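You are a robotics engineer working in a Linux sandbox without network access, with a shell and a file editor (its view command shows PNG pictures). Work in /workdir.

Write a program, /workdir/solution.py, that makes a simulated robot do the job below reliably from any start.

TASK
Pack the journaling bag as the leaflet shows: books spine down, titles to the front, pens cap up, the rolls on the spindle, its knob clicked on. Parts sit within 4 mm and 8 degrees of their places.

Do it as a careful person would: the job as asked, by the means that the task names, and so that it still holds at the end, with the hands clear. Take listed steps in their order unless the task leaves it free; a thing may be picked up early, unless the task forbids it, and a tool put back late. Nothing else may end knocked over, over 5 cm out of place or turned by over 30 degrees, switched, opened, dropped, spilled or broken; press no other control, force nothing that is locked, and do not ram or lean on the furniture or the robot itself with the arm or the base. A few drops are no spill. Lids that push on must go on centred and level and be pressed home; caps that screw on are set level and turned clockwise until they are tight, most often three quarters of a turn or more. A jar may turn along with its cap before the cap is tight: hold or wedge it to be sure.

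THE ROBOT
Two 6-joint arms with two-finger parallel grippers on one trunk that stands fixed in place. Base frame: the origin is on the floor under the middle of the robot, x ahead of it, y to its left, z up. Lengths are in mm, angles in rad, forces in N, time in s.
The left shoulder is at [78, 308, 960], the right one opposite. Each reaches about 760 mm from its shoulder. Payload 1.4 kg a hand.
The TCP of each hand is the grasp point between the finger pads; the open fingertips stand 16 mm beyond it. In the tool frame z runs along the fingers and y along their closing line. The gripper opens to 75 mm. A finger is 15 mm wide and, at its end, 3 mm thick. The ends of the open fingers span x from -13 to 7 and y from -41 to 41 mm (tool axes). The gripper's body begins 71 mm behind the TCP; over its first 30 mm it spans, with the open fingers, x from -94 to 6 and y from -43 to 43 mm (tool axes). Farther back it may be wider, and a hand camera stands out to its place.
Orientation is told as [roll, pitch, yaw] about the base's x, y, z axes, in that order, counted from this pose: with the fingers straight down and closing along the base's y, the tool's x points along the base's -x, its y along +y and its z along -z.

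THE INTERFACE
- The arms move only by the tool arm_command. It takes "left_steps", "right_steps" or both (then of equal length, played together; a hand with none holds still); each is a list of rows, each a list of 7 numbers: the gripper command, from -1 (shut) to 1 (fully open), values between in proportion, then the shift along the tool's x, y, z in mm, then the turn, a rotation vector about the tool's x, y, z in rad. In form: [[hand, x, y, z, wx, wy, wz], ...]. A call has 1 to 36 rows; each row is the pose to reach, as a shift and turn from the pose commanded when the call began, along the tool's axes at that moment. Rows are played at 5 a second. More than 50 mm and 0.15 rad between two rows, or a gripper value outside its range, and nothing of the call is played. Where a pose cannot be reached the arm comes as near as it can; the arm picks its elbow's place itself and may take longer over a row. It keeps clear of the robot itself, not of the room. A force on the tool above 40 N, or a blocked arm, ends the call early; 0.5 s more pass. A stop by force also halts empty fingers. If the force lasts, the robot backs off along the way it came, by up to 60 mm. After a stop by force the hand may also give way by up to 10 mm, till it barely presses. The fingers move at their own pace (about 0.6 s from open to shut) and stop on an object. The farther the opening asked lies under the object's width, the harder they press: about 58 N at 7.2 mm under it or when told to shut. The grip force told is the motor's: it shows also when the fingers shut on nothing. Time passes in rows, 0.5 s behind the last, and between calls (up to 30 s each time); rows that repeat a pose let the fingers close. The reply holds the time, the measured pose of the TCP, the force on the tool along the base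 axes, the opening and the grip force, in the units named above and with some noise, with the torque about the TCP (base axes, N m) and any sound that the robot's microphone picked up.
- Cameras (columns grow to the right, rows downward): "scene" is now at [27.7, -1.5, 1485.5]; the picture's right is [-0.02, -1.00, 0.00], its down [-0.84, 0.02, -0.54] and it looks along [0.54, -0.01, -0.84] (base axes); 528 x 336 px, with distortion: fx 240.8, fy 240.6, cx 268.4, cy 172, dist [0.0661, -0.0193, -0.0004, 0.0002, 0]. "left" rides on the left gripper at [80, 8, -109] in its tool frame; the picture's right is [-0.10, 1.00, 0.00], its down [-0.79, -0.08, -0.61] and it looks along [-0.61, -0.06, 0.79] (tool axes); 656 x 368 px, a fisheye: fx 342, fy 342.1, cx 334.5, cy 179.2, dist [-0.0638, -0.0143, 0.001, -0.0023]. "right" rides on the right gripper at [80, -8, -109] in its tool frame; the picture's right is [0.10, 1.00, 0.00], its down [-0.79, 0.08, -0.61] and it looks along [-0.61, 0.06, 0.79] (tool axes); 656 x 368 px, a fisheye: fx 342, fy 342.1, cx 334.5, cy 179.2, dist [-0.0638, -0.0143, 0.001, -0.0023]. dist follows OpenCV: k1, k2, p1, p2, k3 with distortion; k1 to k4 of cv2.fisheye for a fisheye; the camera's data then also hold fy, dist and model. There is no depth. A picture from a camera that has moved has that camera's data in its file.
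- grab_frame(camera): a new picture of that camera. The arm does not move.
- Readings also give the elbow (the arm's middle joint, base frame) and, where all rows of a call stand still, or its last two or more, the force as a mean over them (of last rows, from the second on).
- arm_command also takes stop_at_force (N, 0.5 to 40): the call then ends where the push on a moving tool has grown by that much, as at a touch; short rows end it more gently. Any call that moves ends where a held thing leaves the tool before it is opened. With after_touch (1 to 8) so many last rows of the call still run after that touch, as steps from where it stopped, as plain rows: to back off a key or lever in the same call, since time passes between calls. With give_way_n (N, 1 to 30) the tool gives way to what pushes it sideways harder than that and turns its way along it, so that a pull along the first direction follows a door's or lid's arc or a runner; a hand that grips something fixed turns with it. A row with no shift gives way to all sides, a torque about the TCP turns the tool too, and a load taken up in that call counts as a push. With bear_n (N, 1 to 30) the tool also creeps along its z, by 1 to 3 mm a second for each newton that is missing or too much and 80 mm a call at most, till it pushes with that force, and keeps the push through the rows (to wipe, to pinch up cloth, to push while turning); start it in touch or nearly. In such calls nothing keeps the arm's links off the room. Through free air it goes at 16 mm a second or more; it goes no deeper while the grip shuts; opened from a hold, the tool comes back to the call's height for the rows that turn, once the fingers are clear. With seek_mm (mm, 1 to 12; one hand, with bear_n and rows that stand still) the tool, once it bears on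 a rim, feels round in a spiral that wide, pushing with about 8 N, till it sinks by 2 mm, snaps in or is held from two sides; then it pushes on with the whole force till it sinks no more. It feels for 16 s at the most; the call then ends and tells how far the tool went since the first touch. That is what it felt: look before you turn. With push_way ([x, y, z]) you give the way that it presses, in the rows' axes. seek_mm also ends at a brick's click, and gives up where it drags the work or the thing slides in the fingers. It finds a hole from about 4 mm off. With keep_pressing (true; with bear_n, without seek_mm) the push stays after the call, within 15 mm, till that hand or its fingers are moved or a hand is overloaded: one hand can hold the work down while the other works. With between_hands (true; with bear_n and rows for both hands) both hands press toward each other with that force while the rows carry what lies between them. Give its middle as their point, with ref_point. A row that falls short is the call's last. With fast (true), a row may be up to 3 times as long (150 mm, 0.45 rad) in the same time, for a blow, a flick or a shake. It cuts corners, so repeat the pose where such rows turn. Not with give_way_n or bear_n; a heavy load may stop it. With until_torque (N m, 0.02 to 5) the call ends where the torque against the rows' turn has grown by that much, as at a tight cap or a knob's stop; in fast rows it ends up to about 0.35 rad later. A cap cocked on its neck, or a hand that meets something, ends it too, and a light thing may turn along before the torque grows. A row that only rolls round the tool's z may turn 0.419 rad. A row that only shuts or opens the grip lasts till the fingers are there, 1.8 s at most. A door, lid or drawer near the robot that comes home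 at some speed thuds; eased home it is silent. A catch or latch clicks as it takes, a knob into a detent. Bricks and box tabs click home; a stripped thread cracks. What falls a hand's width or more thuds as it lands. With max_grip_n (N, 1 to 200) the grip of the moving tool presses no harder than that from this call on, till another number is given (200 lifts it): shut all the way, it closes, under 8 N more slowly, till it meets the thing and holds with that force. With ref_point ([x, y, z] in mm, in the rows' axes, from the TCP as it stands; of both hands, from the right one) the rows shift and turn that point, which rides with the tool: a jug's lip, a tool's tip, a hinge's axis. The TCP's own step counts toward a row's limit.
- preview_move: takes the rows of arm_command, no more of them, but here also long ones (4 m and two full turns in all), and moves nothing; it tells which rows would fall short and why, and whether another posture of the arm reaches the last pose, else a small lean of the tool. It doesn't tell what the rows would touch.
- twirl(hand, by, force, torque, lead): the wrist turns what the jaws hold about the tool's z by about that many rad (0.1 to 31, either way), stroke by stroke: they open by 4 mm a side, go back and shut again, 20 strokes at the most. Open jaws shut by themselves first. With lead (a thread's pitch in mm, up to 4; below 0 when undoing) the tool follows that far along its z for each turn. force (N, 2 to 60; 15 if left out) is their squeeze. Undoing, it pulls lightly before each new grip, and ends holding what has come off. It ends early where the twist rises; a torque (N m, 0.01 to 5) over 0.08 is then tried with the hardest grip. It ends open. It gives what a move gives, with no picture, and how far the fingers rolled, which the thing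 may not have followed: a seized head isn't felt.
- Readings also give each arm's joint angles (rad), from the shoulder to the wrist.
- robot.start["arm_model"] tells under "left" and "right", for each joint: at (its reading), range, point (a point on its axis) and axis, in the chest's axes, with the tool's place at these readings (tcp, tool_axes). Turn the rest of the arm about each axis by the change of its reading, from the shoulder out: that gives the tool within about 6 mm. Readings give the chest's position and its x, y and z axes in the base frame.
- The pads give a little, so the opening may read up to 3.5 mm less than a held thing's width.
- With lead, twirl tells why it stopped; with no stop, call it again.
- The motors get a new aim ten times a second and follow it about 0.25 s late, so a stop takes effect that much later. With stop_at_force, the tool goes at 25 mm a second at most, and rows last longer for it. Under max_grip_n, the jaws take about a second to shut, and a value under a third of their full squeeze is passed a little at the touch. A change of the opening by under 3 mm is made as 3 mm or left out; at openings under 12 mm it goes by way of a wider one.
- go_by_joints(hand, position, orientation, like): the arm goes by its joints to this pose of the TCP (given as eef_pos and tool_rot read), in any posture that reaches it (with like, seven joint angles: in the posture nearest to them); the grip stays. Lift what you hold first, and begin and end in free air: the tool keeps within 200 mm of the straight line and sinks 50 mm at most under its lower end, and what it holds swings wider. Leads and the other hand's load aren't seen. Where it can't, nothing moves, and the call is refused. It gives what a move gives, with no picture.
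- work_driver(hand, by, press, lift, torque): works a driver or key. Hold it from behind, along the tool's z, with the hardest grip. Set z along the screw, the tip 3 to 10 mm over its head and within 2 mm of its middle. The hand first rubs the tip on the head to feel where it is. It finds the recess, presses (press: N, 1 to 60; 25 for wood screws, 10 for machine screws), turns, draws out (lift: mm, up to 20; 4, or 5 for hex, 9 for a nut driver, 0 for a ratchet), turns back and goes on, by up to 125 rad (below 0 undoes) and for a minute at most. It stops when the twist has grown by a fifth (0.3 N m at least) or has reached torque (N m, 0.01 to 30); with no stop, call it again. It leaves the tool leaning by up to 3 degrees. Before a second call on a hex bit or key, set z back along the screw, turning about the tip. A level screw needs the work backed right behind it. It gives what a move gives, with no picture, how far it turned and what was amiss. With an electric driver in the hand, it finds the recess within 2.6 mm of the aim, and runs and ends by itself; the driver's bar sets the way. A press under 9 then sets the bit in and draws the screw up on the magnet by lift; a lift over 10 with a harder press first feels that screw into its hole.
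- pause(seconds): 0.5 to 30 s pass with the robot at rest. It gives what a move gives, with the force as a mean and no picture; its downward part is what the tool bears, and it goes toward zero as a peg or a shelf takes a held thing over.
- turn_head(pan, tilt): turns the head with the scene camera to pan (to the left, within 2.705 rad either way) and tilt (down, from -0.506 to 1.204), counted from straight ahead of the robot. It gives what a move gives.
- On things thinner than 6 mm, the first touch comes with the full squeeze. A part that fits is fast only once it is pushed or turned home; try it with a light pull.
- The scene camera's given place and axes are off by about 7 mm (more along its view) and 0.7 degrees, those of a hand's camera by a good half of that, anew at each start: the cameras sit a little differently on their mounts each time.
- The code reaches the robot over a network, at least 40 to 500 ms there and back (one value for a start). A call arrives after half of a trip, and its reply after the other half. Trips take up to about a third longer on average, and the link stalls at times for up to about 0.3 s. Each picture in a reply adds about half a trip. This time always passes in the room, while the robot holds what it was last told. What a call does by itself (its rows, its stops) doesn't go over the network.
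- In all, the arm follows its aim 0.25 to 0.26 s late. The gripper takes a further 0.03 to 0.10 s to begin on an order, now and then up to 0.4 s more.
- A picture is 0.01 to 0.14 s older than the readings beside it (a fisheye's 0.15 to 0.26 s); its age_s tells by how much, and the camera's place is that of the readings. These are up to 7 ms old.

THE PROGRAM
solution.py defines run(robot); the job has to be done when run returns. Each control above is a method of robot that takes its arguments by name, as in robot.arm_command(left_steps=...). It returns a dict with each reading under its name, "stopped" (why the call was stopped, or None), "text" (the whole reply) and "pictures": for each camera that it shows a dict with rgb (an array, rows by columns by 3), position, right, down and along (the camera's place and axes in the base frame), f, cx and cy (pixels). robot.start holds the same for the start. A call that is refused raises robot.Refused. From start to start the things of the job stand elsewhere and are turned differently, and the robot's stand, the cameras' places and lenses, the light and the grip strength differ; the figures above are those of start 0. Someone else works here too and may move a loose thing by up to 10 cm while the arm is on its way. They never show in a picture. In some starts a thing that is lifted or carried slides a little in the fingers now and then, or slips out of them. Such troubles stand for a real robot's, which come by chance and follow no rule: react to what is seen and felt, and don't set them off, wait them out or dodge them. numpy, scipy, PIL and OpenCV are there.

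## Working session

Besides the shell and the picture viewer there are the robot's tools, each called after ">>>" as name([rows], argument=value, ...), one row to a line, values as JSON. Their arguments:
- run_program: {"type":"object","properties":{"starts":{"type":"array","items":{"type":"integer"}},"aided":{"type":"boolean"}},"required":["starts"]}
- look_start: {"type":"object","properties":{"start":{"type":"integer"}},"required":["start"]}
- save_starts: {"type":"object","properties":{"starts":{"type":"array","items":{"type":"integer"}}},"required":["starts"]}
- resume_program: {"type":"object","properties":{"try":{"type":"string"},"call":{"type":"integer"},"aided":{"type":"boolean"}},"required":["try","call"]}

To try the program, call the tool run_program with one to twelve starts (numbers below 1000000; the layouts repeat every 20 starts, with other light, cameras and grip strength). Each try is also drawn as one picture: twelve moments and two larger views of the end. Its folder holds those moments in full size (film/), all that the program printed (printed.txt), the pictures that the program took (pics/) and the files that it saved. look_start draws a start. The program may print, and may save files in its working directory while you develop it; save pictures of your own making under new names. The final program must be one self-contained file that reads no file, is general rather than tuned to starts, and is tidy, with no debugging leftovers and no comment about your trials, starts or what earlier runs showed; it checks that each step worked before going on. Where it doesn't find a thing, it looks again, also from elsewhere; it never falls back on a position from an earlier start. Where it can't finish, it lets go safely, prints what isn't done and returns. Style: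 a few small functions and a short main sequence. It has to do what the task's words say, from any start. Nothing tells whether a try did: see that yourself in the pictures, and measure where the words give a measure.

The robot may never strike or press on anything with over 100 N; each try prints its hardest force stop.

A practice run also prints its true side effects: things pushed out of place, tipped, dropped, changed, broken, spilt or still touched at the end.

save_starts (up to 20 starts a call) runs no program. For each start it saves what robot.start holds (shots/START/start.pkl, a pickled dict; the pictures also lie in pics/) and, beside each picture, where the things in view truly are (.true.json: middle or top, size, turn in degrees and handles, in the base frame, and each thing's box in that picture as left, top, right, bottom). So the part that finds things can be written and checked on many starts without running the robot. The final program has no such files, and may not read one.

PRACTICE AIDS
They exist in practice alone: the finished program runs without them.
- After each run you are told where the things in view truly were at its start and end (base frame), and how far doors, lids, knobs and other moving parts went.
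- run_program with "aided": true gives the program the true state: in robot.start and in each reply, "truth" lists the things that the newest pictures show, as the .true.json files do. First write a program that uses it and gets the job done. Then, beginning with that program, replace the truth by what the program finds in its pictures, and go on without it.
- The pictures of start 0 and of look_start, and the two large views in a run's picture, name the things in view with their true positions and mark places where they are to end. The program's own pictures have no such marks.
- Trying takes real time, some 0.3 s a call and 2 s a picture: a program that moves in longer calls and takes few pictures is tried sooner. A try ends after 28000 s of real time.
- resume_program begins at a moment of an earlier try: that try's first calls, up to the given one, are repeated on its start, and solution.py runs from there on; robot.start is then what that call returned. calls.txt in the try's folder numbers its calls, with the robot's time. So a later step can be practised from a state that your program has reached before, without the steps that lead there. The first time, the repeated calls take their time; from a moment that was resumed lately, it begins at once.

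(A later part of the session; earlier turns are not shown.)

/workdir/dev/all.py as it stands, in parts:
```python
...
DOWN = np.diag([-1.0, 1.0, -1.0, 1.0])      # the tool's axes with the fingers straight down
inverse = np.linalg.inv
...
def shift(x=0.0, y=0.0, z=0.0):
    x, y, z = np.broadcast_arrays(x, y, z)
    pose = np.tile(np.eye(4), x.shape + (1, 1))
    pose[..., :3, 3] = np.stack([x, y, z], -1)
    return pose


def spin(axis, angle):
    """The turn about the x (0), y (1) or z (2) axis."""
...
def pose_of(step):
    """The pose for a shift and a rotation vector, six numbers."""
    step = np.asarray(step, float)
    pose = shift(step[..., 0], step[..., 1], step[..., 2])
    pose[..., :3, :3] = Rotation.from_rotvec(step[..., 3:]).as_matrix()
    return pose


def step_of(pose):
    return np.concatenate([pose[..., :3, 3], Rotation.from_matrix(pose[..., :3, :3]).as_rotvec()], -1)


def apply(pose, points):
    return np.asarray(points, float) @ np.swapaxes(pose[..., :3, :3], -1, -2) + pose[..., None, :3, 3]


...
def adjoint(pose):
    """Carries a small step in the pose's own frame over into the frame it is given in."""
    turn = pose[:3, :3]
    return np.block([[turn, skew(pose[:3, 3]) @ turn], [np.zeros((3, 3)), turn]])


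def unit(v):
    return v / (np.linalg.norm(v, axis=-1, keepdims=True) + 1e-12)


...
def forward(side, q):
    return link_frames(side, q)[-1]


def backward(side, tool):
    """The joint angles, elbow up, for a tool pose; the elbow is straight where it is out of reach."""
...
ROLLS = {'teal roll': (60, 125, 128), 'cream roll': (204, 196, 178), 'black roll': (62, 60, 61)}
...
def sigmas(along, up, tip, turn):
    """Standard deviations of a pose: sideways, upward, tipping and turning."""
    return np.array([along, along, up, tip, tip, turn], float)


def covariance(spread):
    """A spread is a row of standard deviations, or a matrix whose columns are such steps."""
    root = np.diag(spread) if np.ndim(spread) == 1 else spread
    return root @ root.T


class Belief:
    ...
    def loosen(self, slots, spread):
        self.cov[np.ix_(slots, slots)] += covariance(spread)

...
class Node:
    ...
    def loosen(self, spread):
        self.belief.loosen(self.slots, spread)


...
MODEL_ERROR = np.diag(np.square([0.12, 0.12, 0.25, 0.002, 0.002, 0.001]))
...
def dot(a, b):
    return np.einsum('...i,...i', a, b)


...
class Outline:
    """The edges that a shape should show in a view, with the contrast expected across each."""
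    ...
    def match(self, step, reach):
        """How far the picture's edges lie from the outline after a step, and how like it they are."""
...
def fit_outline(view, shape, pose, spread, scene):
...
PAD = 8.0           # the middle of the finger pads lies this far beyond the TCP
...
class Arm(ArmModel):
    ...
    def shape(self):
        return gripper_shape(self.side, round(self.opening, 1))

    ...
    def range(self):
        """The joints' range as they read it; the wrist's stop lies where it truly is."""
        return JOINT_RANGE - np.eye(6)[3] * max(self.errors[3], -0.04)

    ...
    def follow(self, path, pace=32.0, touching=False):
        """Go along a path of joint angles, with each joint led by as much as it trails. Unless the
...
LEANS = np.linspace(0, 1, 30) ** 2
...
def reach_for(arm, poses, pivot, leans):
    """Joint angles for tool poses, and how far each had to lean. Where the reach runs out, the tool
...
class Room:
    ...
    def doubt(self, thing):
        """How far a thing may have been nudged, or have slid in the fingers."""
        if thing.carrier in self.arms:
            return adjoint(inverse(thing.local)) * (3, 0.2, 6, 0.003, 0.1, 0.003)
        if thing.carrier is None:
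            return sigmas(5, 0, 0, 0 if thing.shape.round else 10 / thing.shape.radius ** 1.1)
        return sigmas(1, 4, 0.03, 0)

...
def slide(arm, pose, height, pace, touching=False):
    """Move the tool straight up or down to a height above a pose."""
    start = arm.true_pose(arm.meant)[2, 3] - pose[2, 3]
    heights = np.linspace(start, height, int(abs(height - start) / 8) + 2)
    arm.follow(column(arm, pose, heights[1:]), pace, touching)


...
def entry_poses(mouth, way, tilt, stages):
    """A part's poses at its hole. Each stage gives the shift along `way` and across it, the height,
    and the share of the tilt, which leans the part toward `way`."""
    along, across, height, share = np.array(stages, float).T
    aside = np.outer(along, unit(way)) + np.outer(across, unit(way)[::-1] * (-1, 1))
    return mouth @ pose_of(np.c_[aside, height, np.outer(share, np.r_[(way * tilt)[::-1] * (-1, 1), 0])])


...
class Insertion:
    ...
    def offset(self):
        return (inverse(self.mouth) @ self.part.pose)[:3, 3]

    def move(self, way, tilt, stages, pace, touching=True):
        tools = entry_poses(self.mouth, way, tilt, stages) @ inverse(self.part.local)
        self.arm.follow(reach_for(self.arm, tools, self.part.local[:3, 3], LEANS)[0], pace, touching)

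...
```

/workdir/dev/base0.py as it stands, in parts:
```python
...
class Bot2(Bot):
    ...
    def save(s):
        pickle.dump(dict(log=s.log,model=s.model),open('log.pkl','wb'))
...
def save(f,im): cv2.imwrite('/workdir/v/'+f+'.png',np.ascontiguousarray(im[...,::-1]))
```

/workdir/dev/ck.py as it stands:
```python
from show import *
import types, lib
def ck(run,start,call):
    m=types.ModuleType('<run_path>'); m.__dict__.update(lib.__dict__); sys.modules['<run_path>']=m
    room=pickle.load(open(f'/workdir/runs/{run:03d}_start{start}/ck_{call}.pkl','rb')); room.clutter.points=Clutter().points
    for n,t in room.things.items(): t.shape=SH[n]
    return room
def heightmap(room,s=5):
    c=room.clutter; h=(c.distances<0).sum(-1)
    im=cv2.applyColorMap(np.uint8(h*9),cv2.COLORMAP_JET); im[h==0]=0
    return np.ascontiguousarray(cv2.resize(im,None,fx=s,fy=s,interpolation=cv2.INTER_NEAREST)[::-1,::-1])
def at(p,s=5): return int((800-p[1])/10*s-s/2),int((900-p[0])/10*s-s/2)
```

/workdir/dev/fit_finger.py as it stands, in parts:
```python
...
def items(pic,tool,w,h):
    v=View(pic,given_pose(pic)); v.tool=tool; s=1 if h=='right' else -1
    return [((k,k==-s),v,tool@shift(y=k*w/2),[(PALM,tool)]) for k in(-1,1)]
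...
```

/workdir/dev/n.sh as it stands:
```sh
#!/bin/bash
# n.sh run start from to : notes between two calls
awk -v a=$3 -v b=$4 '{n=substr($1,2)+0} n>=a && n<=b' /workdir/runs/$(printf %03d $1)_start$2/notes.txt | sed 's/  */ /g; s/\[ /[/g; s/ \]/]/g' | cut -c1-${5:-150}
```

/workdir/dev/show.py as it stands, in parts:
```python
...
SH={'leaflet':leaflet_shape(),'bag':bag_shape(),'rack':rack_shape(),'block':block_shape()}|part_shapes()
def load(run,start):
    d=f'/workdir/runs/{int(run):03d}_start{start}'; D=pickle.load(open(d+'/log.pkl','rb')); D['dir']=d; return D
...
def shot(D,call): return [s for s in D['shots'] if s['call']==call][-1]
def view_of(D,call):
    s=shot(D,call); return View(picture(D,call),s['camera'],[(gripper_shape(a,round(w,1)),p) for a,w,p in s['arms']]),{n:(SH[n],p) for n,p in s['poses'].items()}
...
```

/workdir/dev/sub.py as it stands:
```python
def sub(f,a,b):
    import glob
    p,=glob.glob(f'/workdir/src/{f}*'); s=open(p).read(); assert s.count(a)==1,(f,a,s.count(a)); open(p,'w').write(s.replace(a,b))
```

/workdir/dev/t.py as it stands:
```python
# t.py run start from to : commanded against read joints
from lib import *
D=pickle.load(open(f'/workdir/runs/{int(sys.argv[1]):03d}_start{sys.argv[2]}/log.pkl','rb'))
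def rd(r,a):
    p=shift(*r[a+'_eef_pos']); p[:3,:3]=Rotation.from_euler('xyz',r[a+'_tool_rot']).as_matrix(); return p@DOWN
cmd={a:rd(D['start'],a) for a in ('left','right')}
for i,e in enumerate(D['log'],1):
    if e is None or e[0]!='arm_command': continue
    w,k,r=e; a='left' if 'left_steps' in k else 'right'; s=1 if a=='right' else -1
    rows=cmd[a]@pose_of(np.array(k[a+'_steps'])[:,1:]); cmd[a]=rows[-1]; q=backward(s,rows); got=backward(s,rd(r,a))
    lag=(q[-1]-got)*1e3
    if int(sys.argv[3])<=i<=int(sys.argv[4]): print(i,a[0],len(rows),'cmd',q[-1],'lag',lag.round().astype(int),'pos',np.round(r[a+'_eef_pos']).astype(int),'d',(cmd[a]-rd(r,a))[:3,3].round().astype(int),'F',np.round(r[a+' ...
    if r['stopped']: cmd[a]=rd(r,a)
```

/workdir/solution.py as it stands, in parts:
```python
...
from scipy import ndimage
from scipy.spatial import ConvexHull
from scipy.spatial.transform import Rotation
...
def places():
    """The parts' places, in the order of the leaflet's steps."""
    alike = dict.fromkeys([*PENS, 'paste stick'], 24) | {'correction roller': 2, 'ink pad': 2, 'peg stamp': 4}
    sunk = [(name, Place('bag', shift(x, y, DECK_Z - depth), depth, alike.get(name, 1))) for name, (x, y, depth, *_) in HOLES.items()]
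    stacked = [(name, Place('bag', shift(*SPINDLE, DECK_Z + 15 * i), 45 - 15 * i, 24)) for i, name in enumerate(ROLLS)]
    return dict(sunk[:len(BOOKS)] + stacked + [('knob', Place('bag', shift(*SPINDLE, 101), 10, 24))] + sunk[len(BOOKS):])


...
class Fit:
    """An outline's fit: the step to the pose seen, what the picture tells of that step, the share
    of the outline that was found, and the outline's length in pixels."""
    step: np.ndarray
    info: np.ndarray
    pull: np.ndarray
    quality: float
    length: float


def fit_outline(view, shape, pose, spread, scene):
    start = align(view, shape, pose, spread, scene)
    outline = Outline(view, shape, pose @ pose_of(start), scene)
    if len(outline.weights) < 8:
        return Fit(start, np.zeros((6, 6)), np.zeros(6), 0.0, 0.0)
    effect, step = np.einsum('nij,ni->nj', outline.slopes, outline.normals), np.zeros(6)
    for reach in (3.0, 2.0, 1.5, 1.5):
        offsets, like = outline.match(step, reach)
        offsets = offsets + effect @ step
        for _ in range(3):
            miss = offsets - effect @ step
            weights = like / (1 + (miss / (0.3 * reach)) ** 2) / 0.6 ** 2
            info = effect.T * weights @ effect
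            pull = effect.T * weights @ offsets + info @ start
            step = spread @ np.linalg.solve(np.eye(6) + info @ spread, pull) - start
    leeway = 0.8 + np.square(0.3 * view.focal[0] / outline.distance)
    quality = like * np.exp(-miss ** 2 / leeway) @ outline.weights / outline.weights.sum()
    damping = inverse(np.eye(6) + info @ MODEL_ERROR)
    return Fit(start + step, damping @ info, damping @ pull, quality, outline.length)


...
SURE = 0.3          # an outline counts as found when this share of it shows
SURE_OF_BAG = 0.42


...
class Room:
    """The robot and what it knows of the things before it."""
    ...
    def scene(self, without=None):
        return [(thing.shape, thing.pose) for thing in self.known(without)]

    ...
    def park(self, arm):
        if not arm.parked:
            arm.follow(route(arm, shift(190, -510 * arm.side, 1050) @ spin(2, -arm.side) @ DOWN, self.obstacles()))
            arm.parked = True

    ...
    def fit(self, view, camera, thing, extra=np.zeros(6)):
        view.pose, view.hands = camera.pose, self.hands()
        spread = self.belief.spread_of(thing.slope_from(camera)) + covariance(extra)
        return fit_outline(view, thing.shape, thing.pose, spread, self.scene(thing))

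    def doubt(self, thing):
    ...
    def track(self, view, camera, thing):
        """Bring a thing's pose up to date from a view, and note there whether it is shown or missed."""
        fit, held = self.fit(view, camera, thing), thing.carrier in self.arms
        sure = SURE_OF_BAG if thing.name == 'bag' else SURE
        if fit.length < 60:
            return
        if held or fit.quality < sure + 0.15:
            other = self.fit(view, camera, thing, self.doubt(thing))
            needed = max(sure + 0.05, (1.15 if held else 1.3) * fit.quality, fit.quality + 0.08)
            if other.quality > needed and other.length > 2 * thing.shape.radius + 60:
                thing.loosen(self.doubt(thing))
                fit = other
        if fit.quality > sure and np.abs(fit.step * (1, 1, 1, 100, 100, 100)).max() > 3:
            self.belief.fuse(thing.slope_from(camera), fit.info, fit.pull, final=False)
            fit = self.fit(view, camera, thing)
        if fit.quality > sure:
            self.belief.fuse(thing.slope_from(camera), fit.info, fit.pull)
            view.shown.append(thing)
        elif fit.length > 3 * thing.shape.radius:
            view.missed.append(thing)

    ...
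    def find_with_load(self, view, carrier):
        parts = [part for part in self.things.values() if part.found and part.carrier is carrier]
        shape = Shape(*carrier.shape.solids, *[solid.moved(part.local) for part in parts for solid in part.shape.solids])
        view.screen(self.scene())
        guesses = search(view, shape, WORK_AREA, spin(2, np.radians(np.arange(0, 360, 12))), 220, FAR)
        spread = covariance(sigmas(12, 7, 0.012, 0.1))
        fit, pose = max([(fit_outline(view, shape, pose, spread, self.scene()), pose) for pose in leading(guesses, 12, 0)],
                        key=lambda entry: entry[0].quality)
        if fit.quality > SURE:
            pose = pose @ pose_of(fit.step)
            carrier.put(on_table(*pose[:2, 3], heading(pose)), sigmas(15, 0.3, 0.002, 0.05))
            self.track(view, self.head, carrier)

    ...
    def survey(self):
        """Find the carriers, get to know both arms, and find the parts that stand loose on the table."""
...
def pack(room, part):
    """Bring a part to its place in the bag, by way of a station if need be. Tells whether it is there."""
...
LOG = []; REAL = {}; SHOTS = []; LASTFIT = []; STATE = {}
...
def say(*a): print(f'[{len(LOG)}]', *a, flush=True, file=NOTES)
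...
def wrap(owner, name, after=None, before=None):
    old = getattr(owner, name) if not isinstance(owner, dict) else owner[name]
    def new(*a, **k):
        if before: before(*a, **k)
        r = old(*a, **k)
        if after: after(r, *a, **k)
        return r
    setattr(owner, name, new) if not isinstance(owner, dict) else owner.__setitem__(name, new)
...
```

View /workdir/v/a.png

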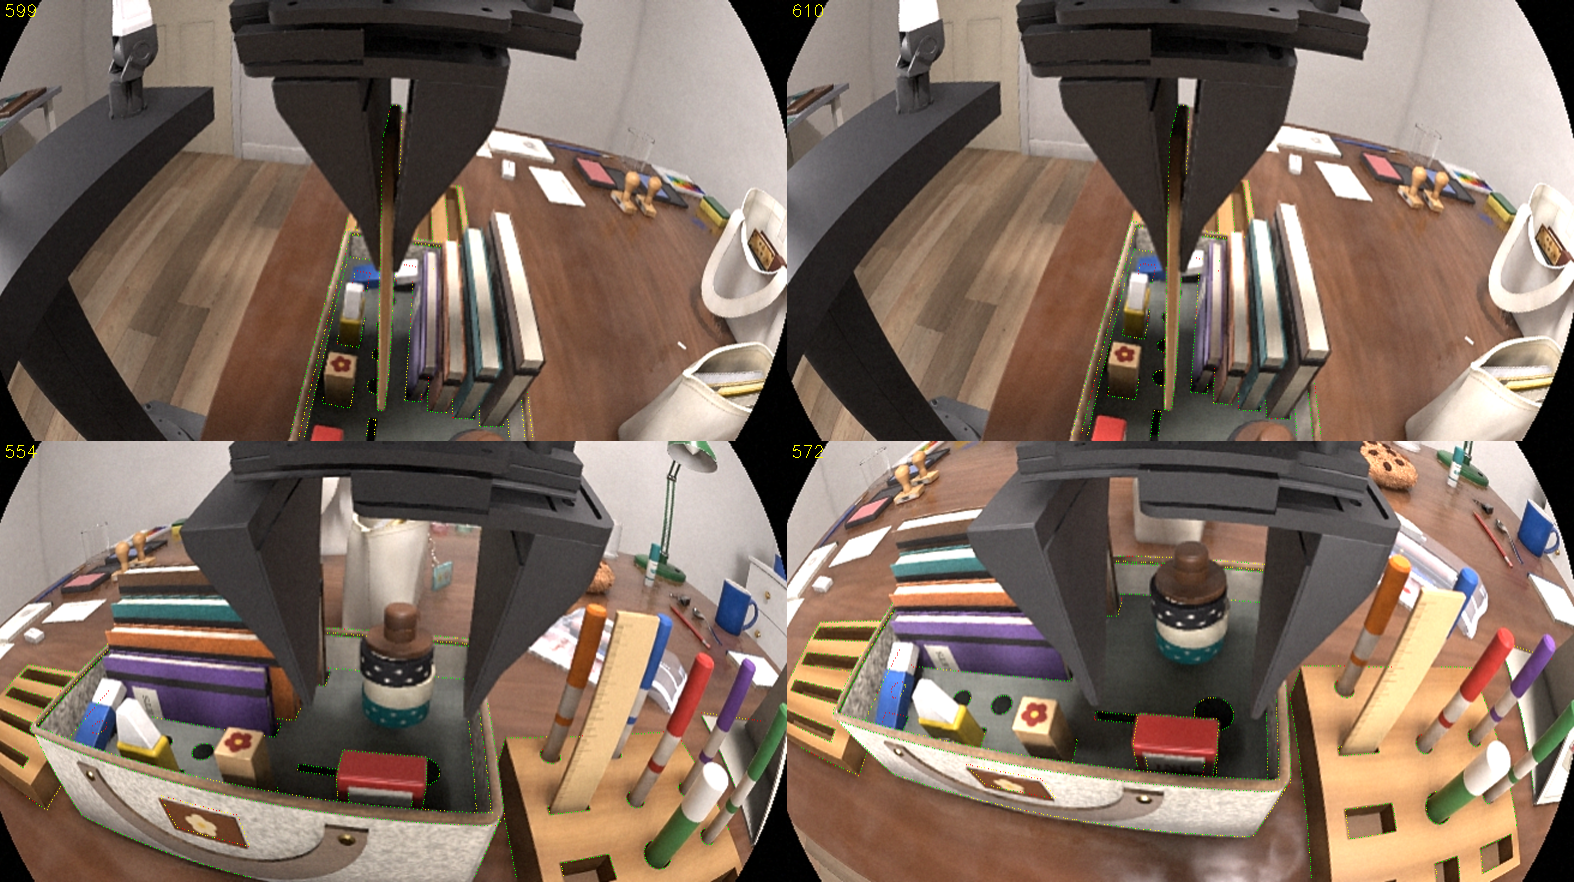

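```bash
cd /workdir; cat runs/018_start41/printed.txt | tail -30 | cut -c1-220; ls shots | head -3; python - <<'E'
import json,glob
f=sorted(glob.glob('/workdir/shots/*/pics/*scene*.true.json'))[0]
for t in json.load(open(f)) if isinstance(json.load(open(f)),list) else json.load(open(f))['things']: print(str(t)[:200])
E
```

```text
Trying again: the knob does not go in.
Trying again: the eraser is not where it was.
Trying again: the eraser is not to be seen.
Trying again: the eraser is not to be seen.
Trying again: the eraser is not to be seen.
FAILED eraser
Trying again: the bag is not where it was.
Trying again: the bag is not where it was.
Trying again: the bag is not where it was.
FAILED ruler
end real 2538s cpu 220s rss 318 {'arm_command': 1982, 'turn_head': 7, 'grab_frame': 344}
0
1
10
{'name': 'journaling bag', 'centre': [530.0, -145.0, 805.0], 'size': [270.0, 150.0, 111.0], 'yaw': -90.0, 'tilt': 0, 'foot_top_z': [750.0, 861.0], 'box': [263, 131, 346, 180]}
{'name': 'ticket album', 'centre': [462.0, 110.0, 796.0], 'size': [125.0, 10.0, 80.0], 'yaw': -95.0, 'tilt': 0, 'foot_top_z': [756.0, 836.0], 'box': [208, 164, 248, 178]}
{'name': 'pocket diary', 'centre': [499.0, 106.0, 802.0], 'size': [140.0, 12.0, 92.0], 'yaw': -95.0, 'tilt': 0, 'foot_top_z': [756.0, 848.0], 'box': [207, 153, 251, 170]}
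{'name': 'sketchbook', 'centre': [537.0, 103.0, 808.0], 'size': [148.0, 14.0, 105.0], 'yaw': -95.0, 'tilt': 0, 'foot_top_z': [756.0, 861.0], 'box': [207, 140, 253, 161]}
{'name': 'travel journal', 'centre': [575.0, 100.0, 816.0], 'size': [160.0, 16.0, 120.0], 'yaw': -95.0, 'tilt': 0, 'foot_top_z': [756.0, 876.0], 'box': [206, 128, 255, 153]}
{'name': 'felt pen', 'centre': [509.0, -382.0, 823.0], 'size': [13.0, 13.0, 135.0], 'yaw': -92.0, 'tilt': 0, 'foot_top_z': [756.0, 891.0], 'box': [367, 139, 383, 161]}
{'name': 'felt pen', 'centre': [557.0, -331.0, 823.0], 'size': [13.0, 13.0, 135.0], 'yaw': -92.0, 'tilt': 0, 'foot_top_z': [756.0, 891.0], 'box': [350, 128, 363, 151]}
{'name': 'felt pen', 'centre': [462.0, -432.0, 823.0], 'size': [13.0, 13.0, 135.0], 'yaw': -92.0, 'tilt': 0, 'foot_top_z': [756.0, 891.0], 'box': [385, 151, 404, 172]}
{'name': 'felt pen', 'centre': [555.0, -383.0, 823.0], 'size': [13.0, 13.0, 135.0], 'yaw': -92.0, 'tilt': 0, 'foot_top_z': [756.0, 891.0], 'box': [365, 129, 380, 151]}
{'name': 'felt pen', 'centre': [508.0, -434.0, 823.0], 'size': [13.0, 13.0, 135.0], 'yaw': -92.0, 'tilt': 0, 'foot_top_z': [756.0, 891.0], 'box': [383, 139, 400, 161]}
{'name': 'short ruler', 'centre': [515.0, -330.0, 831.0], 'size': [26.0, 4.0, 150.0], 'yaw': -92.0, 'tilt': 3, 'foot_top_z': [756.0, 906.0], 'box': [350, 135, 370, 161]}
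{'name': 'paste stick', 'centre': [463.0, -380.0, 810.0], 'size': [20.0, 20.0, 85.0], 'yaw': -92.0, 'tilt': 0, 'foot_top_z': [768.0, 853.0], 'box': [369, 157, 383, 174]}
{'name': 'sleeved eraser', 'centre': [419.0, -327.0, 798.0], 'size': [22.0, 12.0, 60.0], 'yaw': -92.0, 'tilt': 0, 'foot_top_z': [768.0, 828.0], 'box': [355, 174, 367, 184]}
{'name': 'correction roller', 'centre': [397.0, -137.0, 786.0], 'size': [30.0, 16.0, 72.0], 'yaw': 100.0, 'tilt': 0, 'foot_top_z': [750.0, 822.0], 'box': [297, 182, 309, 197]}
{'name': 'peg stamp', 'centre': [615.0, -437.0, 780.0], 'size': [18.0, 18.0, 61.0], 'yaw': 148.0, 'tilt': 0, 'foot_top_z': [750.0, 811.0], 'box': [372, 130, 382, 144]}
{'name': 'small ink pad', 'centre': [502.0, -504.0, 777.0], 'size': [36.0, 17.0, 54.0], 'yaw': 123.0, 'tilt': 0, 'foot_top_z': [750.0, 804.0], 'box': [395, 154, 412, 170]}
```

```bash
cd /workdir/dev; export OMP_NUM_THREADS=1 OPENBLAS_NUM_THREADS=1; cat lib.py | head -40; cat > s30.py <<'E'
from show import *
D=load(18,41)
def rd(r,a):
    p=shift(*r[a+'_eef_pos']); p[:3,:3]=Rotation.from_euler('xyz',r[a+'_tool_rot']).as_matrix(); return p@DOWN
cmd={}
for i,e in enumerate(D['log'],1):
    if e is None or e[0]!='arm_command': continue
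    w,k,r=e
    if 263<=i<=271:
        a='left'; s=-1; q=backward(s,rd(r,a)); F=np.array(r[a+'_force']); T=np.array(r[a+'_wrist_torque'])*1000
        P=forward(s,q); J=np.array([np.r_[(forward(s,q+d)-P)[:3,3],P[:3,:3]@step_of(inverse(P)@forward(s,q+d))[3:]]/1e-4 for d in np.eye(6)*1e-4])
        print(i,(J@np.r_[F,T]/1000).round(2), 'lever z',J[:,2].round())
E
python s30.py; python t.py 18 41 263 271
```

```text
import glob,pickle,json,time,sys
exec(compile(''.join(open(f).read() for f in sorted(glob.glob('/workdir/src/p[0-9]*.py'))),'/workdir/dev/all.py','exec'))
open('/workdir/dev/all.py','w').write(''.join(open(f).read() for f in sorted(glob.glob('/workdir/src/p[0-9]*.py'))))
np.set_printoptions(suppress=True,linewidth=170,precision=2)
def truth(s):
    T=[]
    for f in glob.glob(f'/workdir/shots/{s}/pics/*.true.json'):
        L=json.load(open(f))['things']
        if len(L)>len(T): T=L
    return T
def overlay(view,outs,s=2,crop=None,gain=1):
    im=cv2.resize(np.clip(view.picture['rgb'][...,::-1]*float(gain),0,255).astype(np.uint8),None,fx=s,fy=s,interpolation=cv2.INTER_CUBIC)
    k=im.shape[1]/view.size[0]
    for o in outs:
        if len(o.pixels)==0: continue
        d,l=o.match(np.zeros(6),2.)
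        for p,a,b in zip(o.pixels,d,l):
            c=(0,255,0) if b>.3 and abs(a)<.7 else (0,255,255) if b>.3 else (0,0,255)
            cv2.circle(im,tuple(((p+.5)*k-.5).round().astype(int)),0 if s<2 else 1,c,-1)
    if crop is not None:
        (x,y),w=crop; im=cv2.getRectSubPix(im,(int(w*s),int(w*s)),(float(x*s),float(y*s)))
    return im[::-1,::-1] if view.fisheye else im
def tile(ims,cols,f='a'):
    ims=list(ims)
    while len(ims)%cols: ims.append(ims[0]*0)
    cv2.imwrite(f'/workdir/v/{f}.png',np.vstack([np.hstack(ims[i:i+cols]) for i in range(0,len(ims),cols)]))
263 [-0.21  0.13  0.13  0.1   0.04 -0.04] lever z [   0. -617. -413. -175.   -7.   -2.]
264 [ 0.06 -0.1   0.9   1.16 -0.06  0.04] lever z [   0. -622. -385. -132.  -12.    1.]
265 [-0.31 -1.65 -1.15 -0.49  0.1  -0.07] lever z [   0. -621. -387. -135.  -13.    1.]
266 [-0.18 -3.7  -1.12  0.55 -0.06  0.03] lever z [   0. -621. -390. -139.  -13.    1.]
267 [ 0.15 -5.08 -2.1   0.13 -0.15  0.09] lever z [   0. -622. -391. -139.  -13.    1.]
268 [-0.18 -6.29 -2.31  0.46 -0.16  0.04] lever z [   0. -622. -392. -140.  -13.    1.]
269 [-0.24 -7.6  -3.19  0.09 -0.12  0.05] lever z [   0. -623. -394. -142.  -13.    1.]
270 [-0.39 -6.07 -2.55 -0.01 -0.1   0.05] lever z [   0. -636. -404. -153.  -12.    0.]
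271 [ 0.72  2.12  1.73  0.89 -0.13  0.01] lever z [   0. -626. -393. -141.  -13.    1.]
263 l 9 cmd [ 0.69  0.9   1.26  0.01  1.47 -0.12] lag [  8  15   5 -10   6   8] pos [ 548 -110  875] d [ -4  -3 -10] F [0 0 0]
264 l 23 cmd [ 0.67  1.13  0.7   0.54  1.43 -0.1 ] lag [  2  12  12 -45 -11  10] pos [ 553 -111  874] d [ 2 -6 -6] F [-5  4  1]
265 l 5 cmd [ 0.67  1.07  0.79  0.49  1.43 -0.1 ] lag [  1 -21  43 -55  -2  12] pos [ 554 -110  874] d [ 2 -3  4] F [1 0 3]
266 l 7 cmd [ 0.67  1.11  0.83  0.43  1.43 -0.1 ] lag [  2  45  19 -49   0  10] pos [ 553 -110  872] d [  0  -2 -29] F [-6  5  7]
267 l 6 cmd [ 0.67  1.12  0.85  0.4   1.43 -0.1 ] lag [  4  56  33 -71   2  10] pos [ 553 -111  871] d [ -1  -2 -38] F [-5  4  9]
268 l 6 cmd [ 0.68  1.13  0.87  0.37  1.43 -0.1 ] lag [  7  73  35 -83   3  10] pos [ 552 -113  871] d [ -3  -4 -47] F [-7  6 12]
269 l 6 cmd [ 0.68  1.14  0.88  0.34  1.44 -0.1 ] lag [  9  87  40 -93   3   8] pos [ 553 -114  870] d [ -5  -4 -57] F [-7  6 14]
270 l 6 cmd [ 0.68  1.16  0.9   0.32  1.44 -0.1 ] lag [ 10  85  45 -41   1   6] pos [ 562 -122  869] d [-15   3 -65] F [-6  5 11]
271 l 9 cmd [ 0.68  1.07  0.77  0.5   1.43 -0.1 ] lag [  4 -12 -15  22   5   6] pos [ 554 -117  873] d [-2 -2 10] F [-3  1 -3]
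```

```bash
cd /workdir; grep -h STOPPED runs/*/notes.txt | cut -c1-200 | sort | uniq -c | head -20; cd dev; cat > s31.py <<'E'
from lib import *
import collections
for f in sorted(glob.glob('/workdir/runs/*/log.pkl')):
    try: D=pickle.load(open(f,'rb'))
    except Exception as e: continue
    L=D['log'] if isinstance(D,dict) and 'log' in D else D
    for i,e in enumerate(L,1):
        try:
            if e and e[2].get('stopped'): print(f.split('/')[-2],i,e[2]['stopped'][:150],[k for k in e[1] if 'steps' not in k])
        except Exception: pass
E
python s31.py | head -30; grep -l "slipped" ../runs/*/printed.txt; grep -h "blocked" ../runs/*/printed.txt ../runs/*/calls.txt | cut -c1-200 | head
```

```text
      1 [131] STOPPED stopped in row 10 (left hand): the arm was blocked; the commanded pose is now the measured one
      1 [61] STOPPED stopped in row 12 (right hand): it sank and bears again, or is held from two sides; the commanded pose is now the measured one
      1 [68] STOPPED stopped in row 6 (left hand): the held thing left the tool; the commanded pose is now the measured one
      1 [77] STOPPED stopped in row 12 (left hand): it sank and bears again, or is held from two sides; the commanded pose is now the measured one
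      2 [94] STOPPED stopped in row 12 (right hand): it sank and bears again, or is held from two sides; the commanded pose is now the measured one
      1 [97] STOPPED stopped in row 5 (right hand): the held thing left the tool; the commanded pose is now the measured one
014_start21 77 stopped in row 12 (left hand): it sank and bears again, or is held from two sides; the commanded pose is now the measured one ['bear_n', 'push_way', 'seek_mm']
014_start22 94 stopped in row 12 (right hand): it sank and bears again, or is held from two sides; the commanded pose is now the measured one ['bear_n', 'push_way', 'seek_mm']
014_start23 68 stopped in row 6 (left hand): the held thing left the tool; the commanded pose is now the measured one []
014_start24 94 stopped in row 12 (right hand): it sank and bears again, or is held from two sides; the commanded pose is now the measured one ['bear_n', 'push_way', 'seek_mm']
014_start27 61 stopped in row 12 (right hand): it sank and bears again, or is held from two sides; the commanded pose is now the measured one ['bear_n', 'push_way', 'seek_mm']
015_start34 131 stopped in row 10 (left hand): the arm was blocked; the commanded pose is now the measured one []
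016_start40 97 stopped in row 5 (right hand): the held thing left the tool; the commanded pose is now the measured one []
```

```bash
cd /workdir/dev; export OMP_NUM_THREADS=1; python t.py 15 34 128 133; ./n.sh 15 34 126 133; echo; ./n.sh 14 23 62 76; echo; ./n.sh 16 40 90 112; python - <<'E'
import pickle
D=pickle.load(open('/workdir/runs/015_start34/log.pkl','rb'))
import numpy as np
np.set_printoptions(suppress=True,precision=2,linewidth=150)
print(np.array(D['log'][130][1]['left_steps'])); print(D['log'][130][2]['text'])
E
```

```text
128 l 10 cmd [ 0.58  1.09  0.82  1.17  1.37 -0.9 ] lag [  7 127  66 -21  58 -10] pos [489  10 890] d [-17  19 -79] F [-1  1 22]
129 l 12 cmd [ 0.58  0.99  1.02  1.07  1.37 -0.89] lag [ -1 114  93   6  38  -5] pos [486  12 889] d [-29  27 -79] F [-1  0 21]
130 l 9 cmd [ 0.56  1.28  0.54  1.35  1.33 -0.91] lag [  5 156  74 -23  53 -10] pos [493  10 889] d [-21  21 -95] F [-3  3 25]
131 l 13 cmd [ 0.56  1.31  0.51  1.43  1.32 -0.9 ] lag [  1 170 111  23  64  -8] pos [495  10 893] d [ -37   35 -108] F [ 2 -3  6]
132 l 8 cmd [ 0.58  0.98  0.67  1.23  1.32 -0.88] lag [  2 -30  13 -24  12   5] pos [491   8 894] d [ 5 -2 12] F [ 2 -1  3]
[127] look l bag:0.57/2440/2.9 pocket:0.41/773/0.5
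[130] TRIAL pocket 12 5 no 
[131] STOPPED stopped in row 10 (left hand): the arm was blocked; the commanded pose is now the measured one
[133] look l bag:0.56/2434/2.7 pocket:0.41/772/0.1

[62] look l bag:0.60/3052/2.2 ticket:0.39/754/1.9
[62] left xyz [-1.8 0.9 4.6] deg [-0.5 -2. 0.2] F 
[62] ==== pocket diary left 2.6 w12 [0. 0. 91.] [-0. -0. -1.]
[64] look l bag:0.58/353/1.6 rack:0.51/792/0.8 pocket:0.29/807/1.1
[66] look l rack:0.48/879/0.6 pocket:0.35/839/0.5
[68] STOPPED stopped in row 6 (left hand): the held thing left the tool; the commanded pose is now the measured one
[68] put cost [1.1] gap 0 opening 0.0
[70] look l bag:0.57/2169/1.5 pocket:0.10/407/1.1
[70] above xyz [-1.6 1.6 108.8] deg [3. -2.3 0.3] F [-3. 3.2 -1.6]
[70] twist [0. -1. -1.] joints [0.72, 0.65, 1.0, 1.43, 1.58, -0.88]
[71] hover xyz [1.5 5. 50.9] deg [1. -0.3 -0.5] F [0.5 0.1 0.7] sag [1.9 -3.1 -0.2 0.6 -1.7 2.2]
[72] look l bag:0.60/2632/1.9 pocket:0.09/404/0.3
[72] seen xyz [3.5 4.6 51.6] deg [1. -0.6 -0.8] F [0.5 0.1 0.7]
[73] near xyz [2.1 1.7 42.7] deg [0.1 -0. -0.3] F [-0.6 0.4 1.4] sag [0.6 -1.8 -1.6 0.7 -0.9 4.9]
[74] pushed xyz [2.2 1.9 30.5] deg [-0. 0.2 0.1] F [0.5 -0.3 0.4]
[75] down xyz [0.1 0.1 -5.] deg [0.3 -0. 0.2] F [0.7 -0.4 1.]

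[91] look r bag:0.67/2537/1.4 rack:0.49>0.53/99/0.7 ticket:0.57/676/5.4 black :0.41>0.46/62/3.4 correc:0.51/240/0.2
[91] PLAN ticket album right 0.9 w10 [2.1 -0. 73.7] [-0.3 0. -1.] bag [-45. -0.8]
[93] look r bag:0.66/2495/0.9 rack:0.47/106/0.3 ticket:0.50>0.54/586/1.4 black :0.47/82/3.0 correc:0.52/238/0.1
[95] look r bag:0.66/3186/0.6 rack:0.37/61/2.1 ticket:0.42>0.53/1017/6.0 correc:0.52/232/0.2
[97] TEXT stopped in row 5 (right hand): the held thing left the tool; the commanded pose is now the measured one
[97] STOPPED stopped in row 5 (right hand): the held thing left the tool; the commanded pose is now the measured one
[97] MISHAP the right arm was stopped
[99] slide 60 [-0.6 -0.4 56.2] [4.4 1.4 1.1]
[101] look r bag:0.56/1253/1.4 rack:0.42/630/1.4 teal r:0.20>0.23/86/5.0 cream :0.53/97/0.2 black :0.47/120/0.8 correc:0.28>0.39/90/1.4
[103] look r bag:0.59/3417/2.1 rack:0.48/303/0.2 block:0.51/183/0.5 teal r:0.24>0.34/107/7.8 correc:0.46/189/1.0
[105] look r bag:0.56/2770/1.6 rack:0.41/209/1.2 block:0.27>0.43/143/2.1 cream :0.44/153/1.8 correc:0.52/194/0.2
[107] look r bag:0.57/1417/1.6 rack:0.47/972/1.5 block:0.53/255/3.4 teal r:0.33>0.37/312/4.3 cream :0.51/318/1.0 black :0.49/79/1.1 correc:0.49/171/0.
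[107] MISSING ticket album [526.1 -107.8] -91.0
[109] look r block:0.37/558/2.1 peg st:0.49/120/1.1 ink pa:0.47/185/0.9
[112] look l rack:0.37/120/0.7 teal r:0.30>0.40/350/3.5 black :0.43/311/2.1
[[ -1.     1.26  -0.43   1.26   0.     0.    -0.  ]
 [ -1.     3.78  -1.31   3.76   0.01   0.01  -0.01]
 [ -1.     7.25  -2.92   7.56   0.03   0.02  -0.01]
 [ -1.    10.34  -4.88  11.42   0.04   0.03  -0.02]
 [ -1.    13.44  -6.87  15.21   0.05   0.04  -0.02]
 [ -1.    16.55  -8.89  18.94   0.07   0.05  -0.03]
 [ -1.    19.66 -10.95  22.6    0.08   0.06  -0.04]
 [ -1.    22.77 -13.05  26.2    0.09   0.07  -0.04]
 [ -1.    25.89 -15.18  29.74   0.11   0.08  -0.05]
 [ -1.    20.01 -13.01  15.95   0.08   0.06  -0.04]
 [ -1.    17.27 -12.01   9.54   0.07   0.05  -0.03]
 [ -1.    16.55 -11.75   7.81   0.07   0.05  -0.03]
 [ -1.    16.55 -11.75   7.81   0.07   0.05  -0.03]]
time_s: 326.6
left_eef_pos: [494.6, 9.6, 892.9]
left_tool_rot: [-0.042, -0.36, -1.472]
left_force: [2.0, -2.8, 5.9]
left_wrist_torque: [0.21, 0.09, -0.01]
left_gripper_width: 11.6
left_finger_force: 51.5
left_joint angles: [0.555, 1.14, 0.0, 0.405, 1.407, 1.26, -0.895]
left_elbow: [280.9, 163.0, 1069.8]
right_eef_pos: [199.0, -511.2, 1034.0]
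right_tool_rot: [0.019, -0.176, -1.012]
right_force: [0.5, -0.8, 0.5]
right_wrist_torque: [-0.03, 0.02, 0.0]
right_gripper_width: 75.1
right_finger_force: 0.2
right_joint angles: [-1.004, -0.047, 0.0, 1.641, 1.372, 1.553, 0.009]
right_elbow: [64.0, -305.9, 1224.1]
left joints allow a turn about the tool's z of: [1.047, 0.0]
chest position: [-0.1, 0.1, 960.1]
chest axes: [[1.0, 0.0, 0.0001], [0.0, 1.0, 0.0], [-0.0001, 0.0, 1.0]]
head pan, tilt: [0.0, 1.0]
stops so far: 1
stopped in row 10 (left hand): the arm was blocked; the commanded pose is now the measured one
```

```bash
cd /workdir/dev; export OMP_NUM_THREADS=1 OPENBLAS_NUM_THREADS=1; python - <<'E'
from sub import sub
# the ink pad's hole
sub('p3',"'ink pad': (85.8, -53.8, 22, 37.8, 18.7)","'ink pad': (85.8, -53.8, 18, 37.8, 18.7)")
# pressing without pushing aside
sub('p6',"WIDE_OPEN = 75.0","STIFFNESS = np.array([80, 80, 80, 10, 10, 10])       # N m per rad\nWIDE_OPEN = 75.0")
sub('p6',"    def set_grip(self",'''    def bearing(self, joints, point, give):
        """Joint angles with which a point of the tool bears straight down, without pushing aside,
        on what it rests on; with nothing under it, it would sink by `give`."""
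        heights = apply(forward(self.side, joints[:, None] + 1e-3 * np.eye(7, 6, -1)), [point])[..., 0, 2]
        levers = (heights[:, 1:] - heights[:, :1]) / 1e-3
        return joints - levers / STIFFNESS * (give / dot(levers, levers / STIFFNESS))[:, None]

    def set_grip(self''')
sub('p9','''    def move(self, way, tilt, stages, pace, touching=True):
        tools = entry_poses(self.mouth, way, tilt, stages) @ inverse(self.part.local)
        self.arm.follow(reach_for(self.arm, tools, self.part.local[:3, 3], LEANS)[0], pace, touching)
''','''    def move(self, way, tilt, stages, pace, touching=True):
        """Go through some stages of entry; the last number of each tells how hard the foot is to bear down."""
        stages, foot = np.array(stages, float), self.part.local[:3, 3]
        joints, _ = reach_for(self.arm, entry_poses(self.mouth, way, tilt, stages[:, :4]) @ inverse(self.part.local), foot, LEANS)
        self.arm.follow(self.arm.bearing(joints, foot, stages[:, 4]), pace, touching)
''')
sub('p9','''[(0, 0, np.clip(self.offset[2], 12, 30), 0), (-back, 0, 9, 1)], 7''','''[(0, 0, np.clip(self.offset[2], 12, 30), 0, 0), (-back, 0, 9, 1, 0)], 7''')
sub('p9','''[(-back, 0, 3, 1), (-back, 0, -7, 1)], 3)''','''[(-back, 0, 3, 1, 0), (-back, 0, -2, 1, 0), (-back, 0, -2, 1, 5)], 3)''')
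sub('p9','''            self.move(way, tilt, [(pull, 0, -7, 1), (pull, 5, -7, 1), (pull, -5, -7, 1), (pull, 0, -9, 1), (0.4 * pull, 0, -11, 0)], 5)
        self.move(way, tilt, [(0, 0, -14, 0)], 5)''','''            self.move(way, tilt, [(pull, across, -2, 1, 6) for across in (0, 5, -5, 0)] + [(0.4 * pull, 0, -5, 0, 6)], 5)
        self.move(way, tilt, [(0, 0, -9, 0, 5)], 5)''')
sub('p9','''        for extra in range(20, 90, 10):
            if not self.arm.snapped and self.arm.force[2] < 30:
                slide(self.arm, self.tool, -self.depth - extra, 5, touching=True)
''','''        with contextlib.suppress(Mishap):
            for extra in range(25, 130, 12):
                if not self.arm.snapped and self.arm.force[2] < 30:
                    slide(self.arm, self.tool, -self.depth - extra, 5, touching=True)
''')
sub('p9',"max_grip_n=20 if part.name in ROLLS else 200","max_grip_n=20 if part.name in (*ROLLS, 'eraser') else 200")
sub('p8','''            return adjoint(inverse(thing.local)) * (3, 0.2, 6, 0.003, 0.1, 0.003)''',
'''            along = np.r_[thing.local[:3, 2] * (6, 0, 6), 0, 0, 0]
            return adjoint(inverse(shift(z=-PAD) @ thing.local)) @ np.c_[np.diag([1.5, 0.2, 1.5, 0.003, 0.1, 0.003]), along]''')
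sub('p5','''    damping = inverse(np.eye(6) + info @ MODEL_ERROR)
''','''    # A slim shape's size in the picture tells little of its distance.
    sight = (inverse(outline.seen_as)[:3, 3] - shape.centre) * max(0.6 / np.median(shape.high - shape.low) - 0.004, 0)
    damping = inverse(np.eye(6) + info @ (MODEL_ERROR + covariance(np.r_[sight, 0, 0, 0][:, None])))
''')
E
cat > s32.py <<'E'
from show import *
def weakest(view,shape,pose,scene):
    o=Outline(view,shape,pose,scene)
    if len(o.weights)<8: return 0,0,0
    d,like=o.match(np.zeros(6),1.5); leeway = 0.8 + np.square(0.3 * view.focal[0] / o.distance); g=like*np.exp(-d**2/leeway)
    e=unit(np.einsum('nij,ni->nj', o.slopes, o.normals)[:,:2]); A=e.T*(o.weights*g)@e; B=e.T*o.weights@e
    return g@o.weights/o.weights.sum(), np.linalg.eigvals(np.linalg.solve(B+np.eye(2)*1e-3,A)).real.min(), np.linalg.eigvalsh(B)[0]*2.5
rng=np.random.default_rng(1); T=[];F=[]
for run,st in ((18,41),(17,42),(17,45),(17,49)):
    D=load(run,st); S=[s for s in D['shots'] if 'bag' in s['fits'] and s['fits']['bag'][1]>500 and s['call']>40]
    for s in S[::max(1,len(S)//25)]+[s for s in S if s['fits']['bag'][0]<.45]:
        try: v,sc=view_of(D,s['call'])
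        except Exception: continue
        if not v.fisheye: continue
        rest=[x for k,x in sc.items() if k!='bag']; P=sc['bag'][1]; sp=covariance(sigmas(1.5,1,.003,.005))
        f=fit_outline(v,SH['bag'],P,sp,rest); T.append((*weakest(v,SH['bag'],P@pose_of(f.step),rest),s['call']))
        for k in range(3):
            a=rng.choice([0,np.pi/2,np.pi,-np.pi/2]) if k==0 else rng.uniform(0,6.3); r=rng.uniform(15,100); M=P@shift(r*np.cos(a),r*np.sin(a))@inverse(P)
            inb=lambda p:(np.abs((inverse(P)@p)[:2,3])<(130,70)).all() and (inverse(P)@p)[2,3]<105
            r2=[(h,M@p if inb(p) else p) for h,p in rest]
            f=fit_outline(v,SH['bag'],M@P,sp,r2); 
            if f.length>450: F.append((*weakest(v,SH['bag'],M@P@pose_of(f.step),r2),k))
T=np.array(T);F=np.array(F); np.save('/tmp/TF.npy',np.vstack([T,F]))
print(len(T),len(F)); 
for j in (0,1): print('true',np.percentile(T[:,j],[0,2,5,20,50]),'false',np.percentile(F[:,j],[50,80,90,95,98,100]))
print(T[np.argsort(T[:,1])[:8]]); print(F[np.argsort(-F[:,1])[:8]])
E
time python s32.py
```

```text
167 471
true [0.28 0.35 0.43 0.52 0.55] false [0.14 0.22 0.3  0.33 0.4  0.55]
true [0.19 0.25 0.38 0.45 0.51] false [0.1  0.13 0.15 0.18 0.22 0.26]
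[[  0.28   0.19 646.08 244.  ]
 [  0.28   0.21 643.86 244.  ]
 [  0.32   0.22 517.85 235.  ]
 [  0.33   0.23 506.82 235.  ]
 [  0.54   0.28 247.26 277.  ]
 [  0.43   0.3  591.8  449.  ]
 [  0.37   0.36 257.25 599.  ]
 [  0.49   0.37 455.26 218.  ]]
[[  0.37   0.26 380.05   0.  ]
 [  0.29   0.25 451.15   0.  ]
 [  0.32   0.24 420.23   0.  ]
 [  0.26   0.24 370.7    1.  ]
 [  0.32   0.24 424.63   2.  ]
 [  0.24   0.23 356.72   2.  ]
 [  0.23   0.23 451.08   0.  ]
 [  0.55   0.23 547.61   0.  ]]
real	0m52.023s
user	0m51.954s
sys	0m0.639s
```

```bash
cd /workdir/dev; export OMP_NUM_THREADS=1 OPENBLAS_NUM_THREADS=1; python - <<'E'
from sub import sub
sub('p5','''    """An outline's fit: the step to the pose seen, what the picture tells of that step, the share
    of the outline that was found, and the outline's length in pixels."""''','''    """An outline's fit: the step to the pose seen, what the picture tells of that step, the share
    of the outline that was found (if strict, in the direction where it is least), and its length in pixels."""''')
sub('p5',"def fit_outline(view, shape, pose, spread, scene):","def fit_outline(view, shape, pose, spread, scene, strict=False):")
sub('p5','''    leeway = 0.8 + np.square(0.3 * view.focal[0] / outline.distance)
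    quality = like * np.exp(-miss ** 2 / leeway) @ outline.weights / outline.weights.sum()
''','''    found = like * np.exp(-miss ** 2 / (0.8 + np.square(0.3 * view.focal[0] / outline.distance))) * outline.weights
    quality, ways = found.sum() / outline.weights.sum(), unit(effect[:, :2])
    if strict:
        quality = eigvalsh(ways.T * found @ ways + 5 * quality * np.eye(2), ways.T * outline.weights @ ways + 5 * np.eye(2))[0]
''')
sub('p1',"from scipy.spatial import ConvexHull","from scipy.linalg import eigvalsh\nfrom scipy.spatial import ConvexHull")
sub('p8',"SURE_OF_BAG = 0.42\n","")
sub('p8',"spread, self.scene(thing))\n","spread, self.scene(thing), strict=thing.name == 'bag')\n")
sub('p8','''        sure = SURE_OF_BAG if thing.name == 'bag' else SURE
''','')
sub('p8','''        if held or fit.quality < sure + 0.15:''','''        if held or fit.quality < SURE + 0.17:''')
sub('p8','''            needed = max(sure + 0.05, (1.15 if held else 1.3) * fit.quality, fit.quality + 0.08)
            if other.quality > needed and other.length > 2 * thing.shape.radius + 60:''','''            needed = max(SURE + 0.05, (1.15 if held else 1.25) * fit.quality, fit.quality + 0.08)
            if other.quality > needed and other.length > min(2 * thing.shape.radius + 60, 300):''')
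sub('p8',"if fit.quality > sure and np.abs","if fit.quality > SURE and np.abs")
sub('p8',"        if fit.quality > sure:\n","        if fit.quality > SURE:\n")
E
cat > e7.py <<'E'

TRIES = 6
def experiment(robot):
    if time.time() - os.path.getmtime('/workdir/solution.py') > 1200: print('LATE'); return
    room = Room(robot); room.survey(); failed = 0
    def stop(room, m):
        if 'not to be seen' in str(m) and not m.thing: raise TimeoutError
    wrap(globals(), 'recover', None, stop)
    for name in places():
        try: ok = pack(room, room.things[name])
        except TimeoutError: ok = False; say('GIVEN UP', name)
        if not ok:
            print('FAILED', name); failed += 1
            if any(a.held for a in room.arms) or failed > 1 or len(LOG) > 600: return
    for arm in room.arms: room.park(arm)
E
cat t15.py; ls /workdir/solution.py; cat /workdir/runs/018_start41/calls.txt | tail -2
```

```text
# offline: the whole job on a kinematic robot with perfect sight
from t14 import *
import types
room,f=setup(DIRS[int(sys.argv[1])]); t0=time.time()
def look(arm,*parts): return types.SimpleNamespace(shown=list(room.things.values()),missed=[])
room.look=look
_take=lib.take
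def take(room,part,plan,*a): f.width=plan.width-2; _take(room,part,plan,*a)
lib.take=take
for name in places():
    print(name,pack(room,room.things[name]),f.calls,f.rows,f'{time.time()-t0:.0f}',flush=True)
/workdir/solution.py
637 1795.6 s grab_frame
638 1798.7 s arm_command
```

```bash
cd /workdir/dev; export OMP_NUM_THREADS=1 OPENBLAS_NUM_THREADS=1; (timeout 280 python t15.py 3 2>&1 | tail -25) & cat > s33.py <<'E'
from ck import *
D=load(18,41); room=ck(18,41,590)
for c in (282,286,599,637,554):
    v,sc=view_of(D,c)
    for n in ('bag','eraser','ruler'):
        if n in shot(D,c)['fits']:
            f=fit_outline(v,*sc[n],covariance(sigmas(1,1,.003,.005)),[x for k,x in sc.items() if k!=n],strict=n=='bag'); print(c,n,round(f.quality,2),f.step,np.sqrt(np.diag(np.linalg.inv(f.info+1e-6*np.eye(6))))[:3])
e=room.things['eraser']; e.carrier=room.arms[1]; e.local=inverse(shift(0,0,46)@spin(1,.4)@DOWN@shift(z=-PAD)); print(room.doubt(e)); e.loosen(.3*room.doubt(e))
E
python s33.py; wait
```

```text
282 bag 0.24 [ 0.09  0.39  0.03 -0.    0.    0.  ] [0.43 0.28 0.37]
282 eraser 0.63 [-0.08  0.28 -0.07 -0.   -0.    0.  ] [0.28 3.52 2.17]
286 bag 0.55 [ 0.17 -0.05  0.01 -0.    0.   -0.  ] [0.16 0.22 0.29]
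286 eraser 0.46 [-0.03  0.43 -0.24 -0.   -0.    0.  ] [0.35 3.51 2.19]
599 bag 0.35 [ 0.31  0.45  0.79 -0.    0.    0.  ] [0.33 0.3  0.37]
599 ruler 0.52 [-0.1  -0.01  0.15  0.   -0.    0.  ] [2.21 0.2  2.71]
637 bag 0.36 [-0.17  0.08  0.46  0.   -0.    0.  ] [0.31 0.29 0.35]
637 ruler 0.53 [-0.04  0.06  0.15  0.   -0.    0.  ] [2.26 0.22 2.67]
554 bag 0.48 [-0.06 -0.06  0.04  0.   -0.   -0.  ] [0.16 0.23 0.28]
[[-1.38  0.   -0.58  0.   -4.6   0.   -0.  ]
 [ 0.    0.2   0.   -0.13  0.   -0.05  0.  ]
 [ 0.58  0.   -1.38  0.   -0.    0.    6.  ]
 [ 0.    0.    0.   -0.    0.   -0.    0.  ]
 [ 0.    0.    0.    0.    0.1   0.    0.  ]
 [ 0.    0.    0.    0.    0.   -0.    0.  ]]
ticket album True 13 131 1
pocket diary True 25 230 2
sketchbook True 37 331 4
travel journal True 48 418 5
teal roll True 60 546 6
cream roll True 72 670 7
black roll True 83 771 7
Trying again: the knob does not go in.
Traceback (most recent call last):
  File "/workdir/dev/t15.py", line 11, in <module>
    print(name,pack(room,room.things[name]),f.calls,f.rows,f'{time.time()-t0:.0f}',flush=True)
               ~~~~^^^^^^^^^^^^^^^^^^^^^^^^
  File "/workdir/dev/all.py", line 1761, in pack
    room.find_again(part)
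    ~~~~~~~~~~~~~~~^^^^^^
  File "/workdir/dev/all.py", line 1467, in find_again
    self.find_large(missing)
    ~~~~~~~~~~~~~~~^^^^^^^^^
  File "/workdir/dev/all.py", line 1353, in find_large
    picture = self.robot.grab_frame(camera='scene')['pictures']['scene']
              ^^^^^^^^^^^^^^^^^^^^^
AttributeError: 'Fake' object has no attribute 'grab_frame'
```

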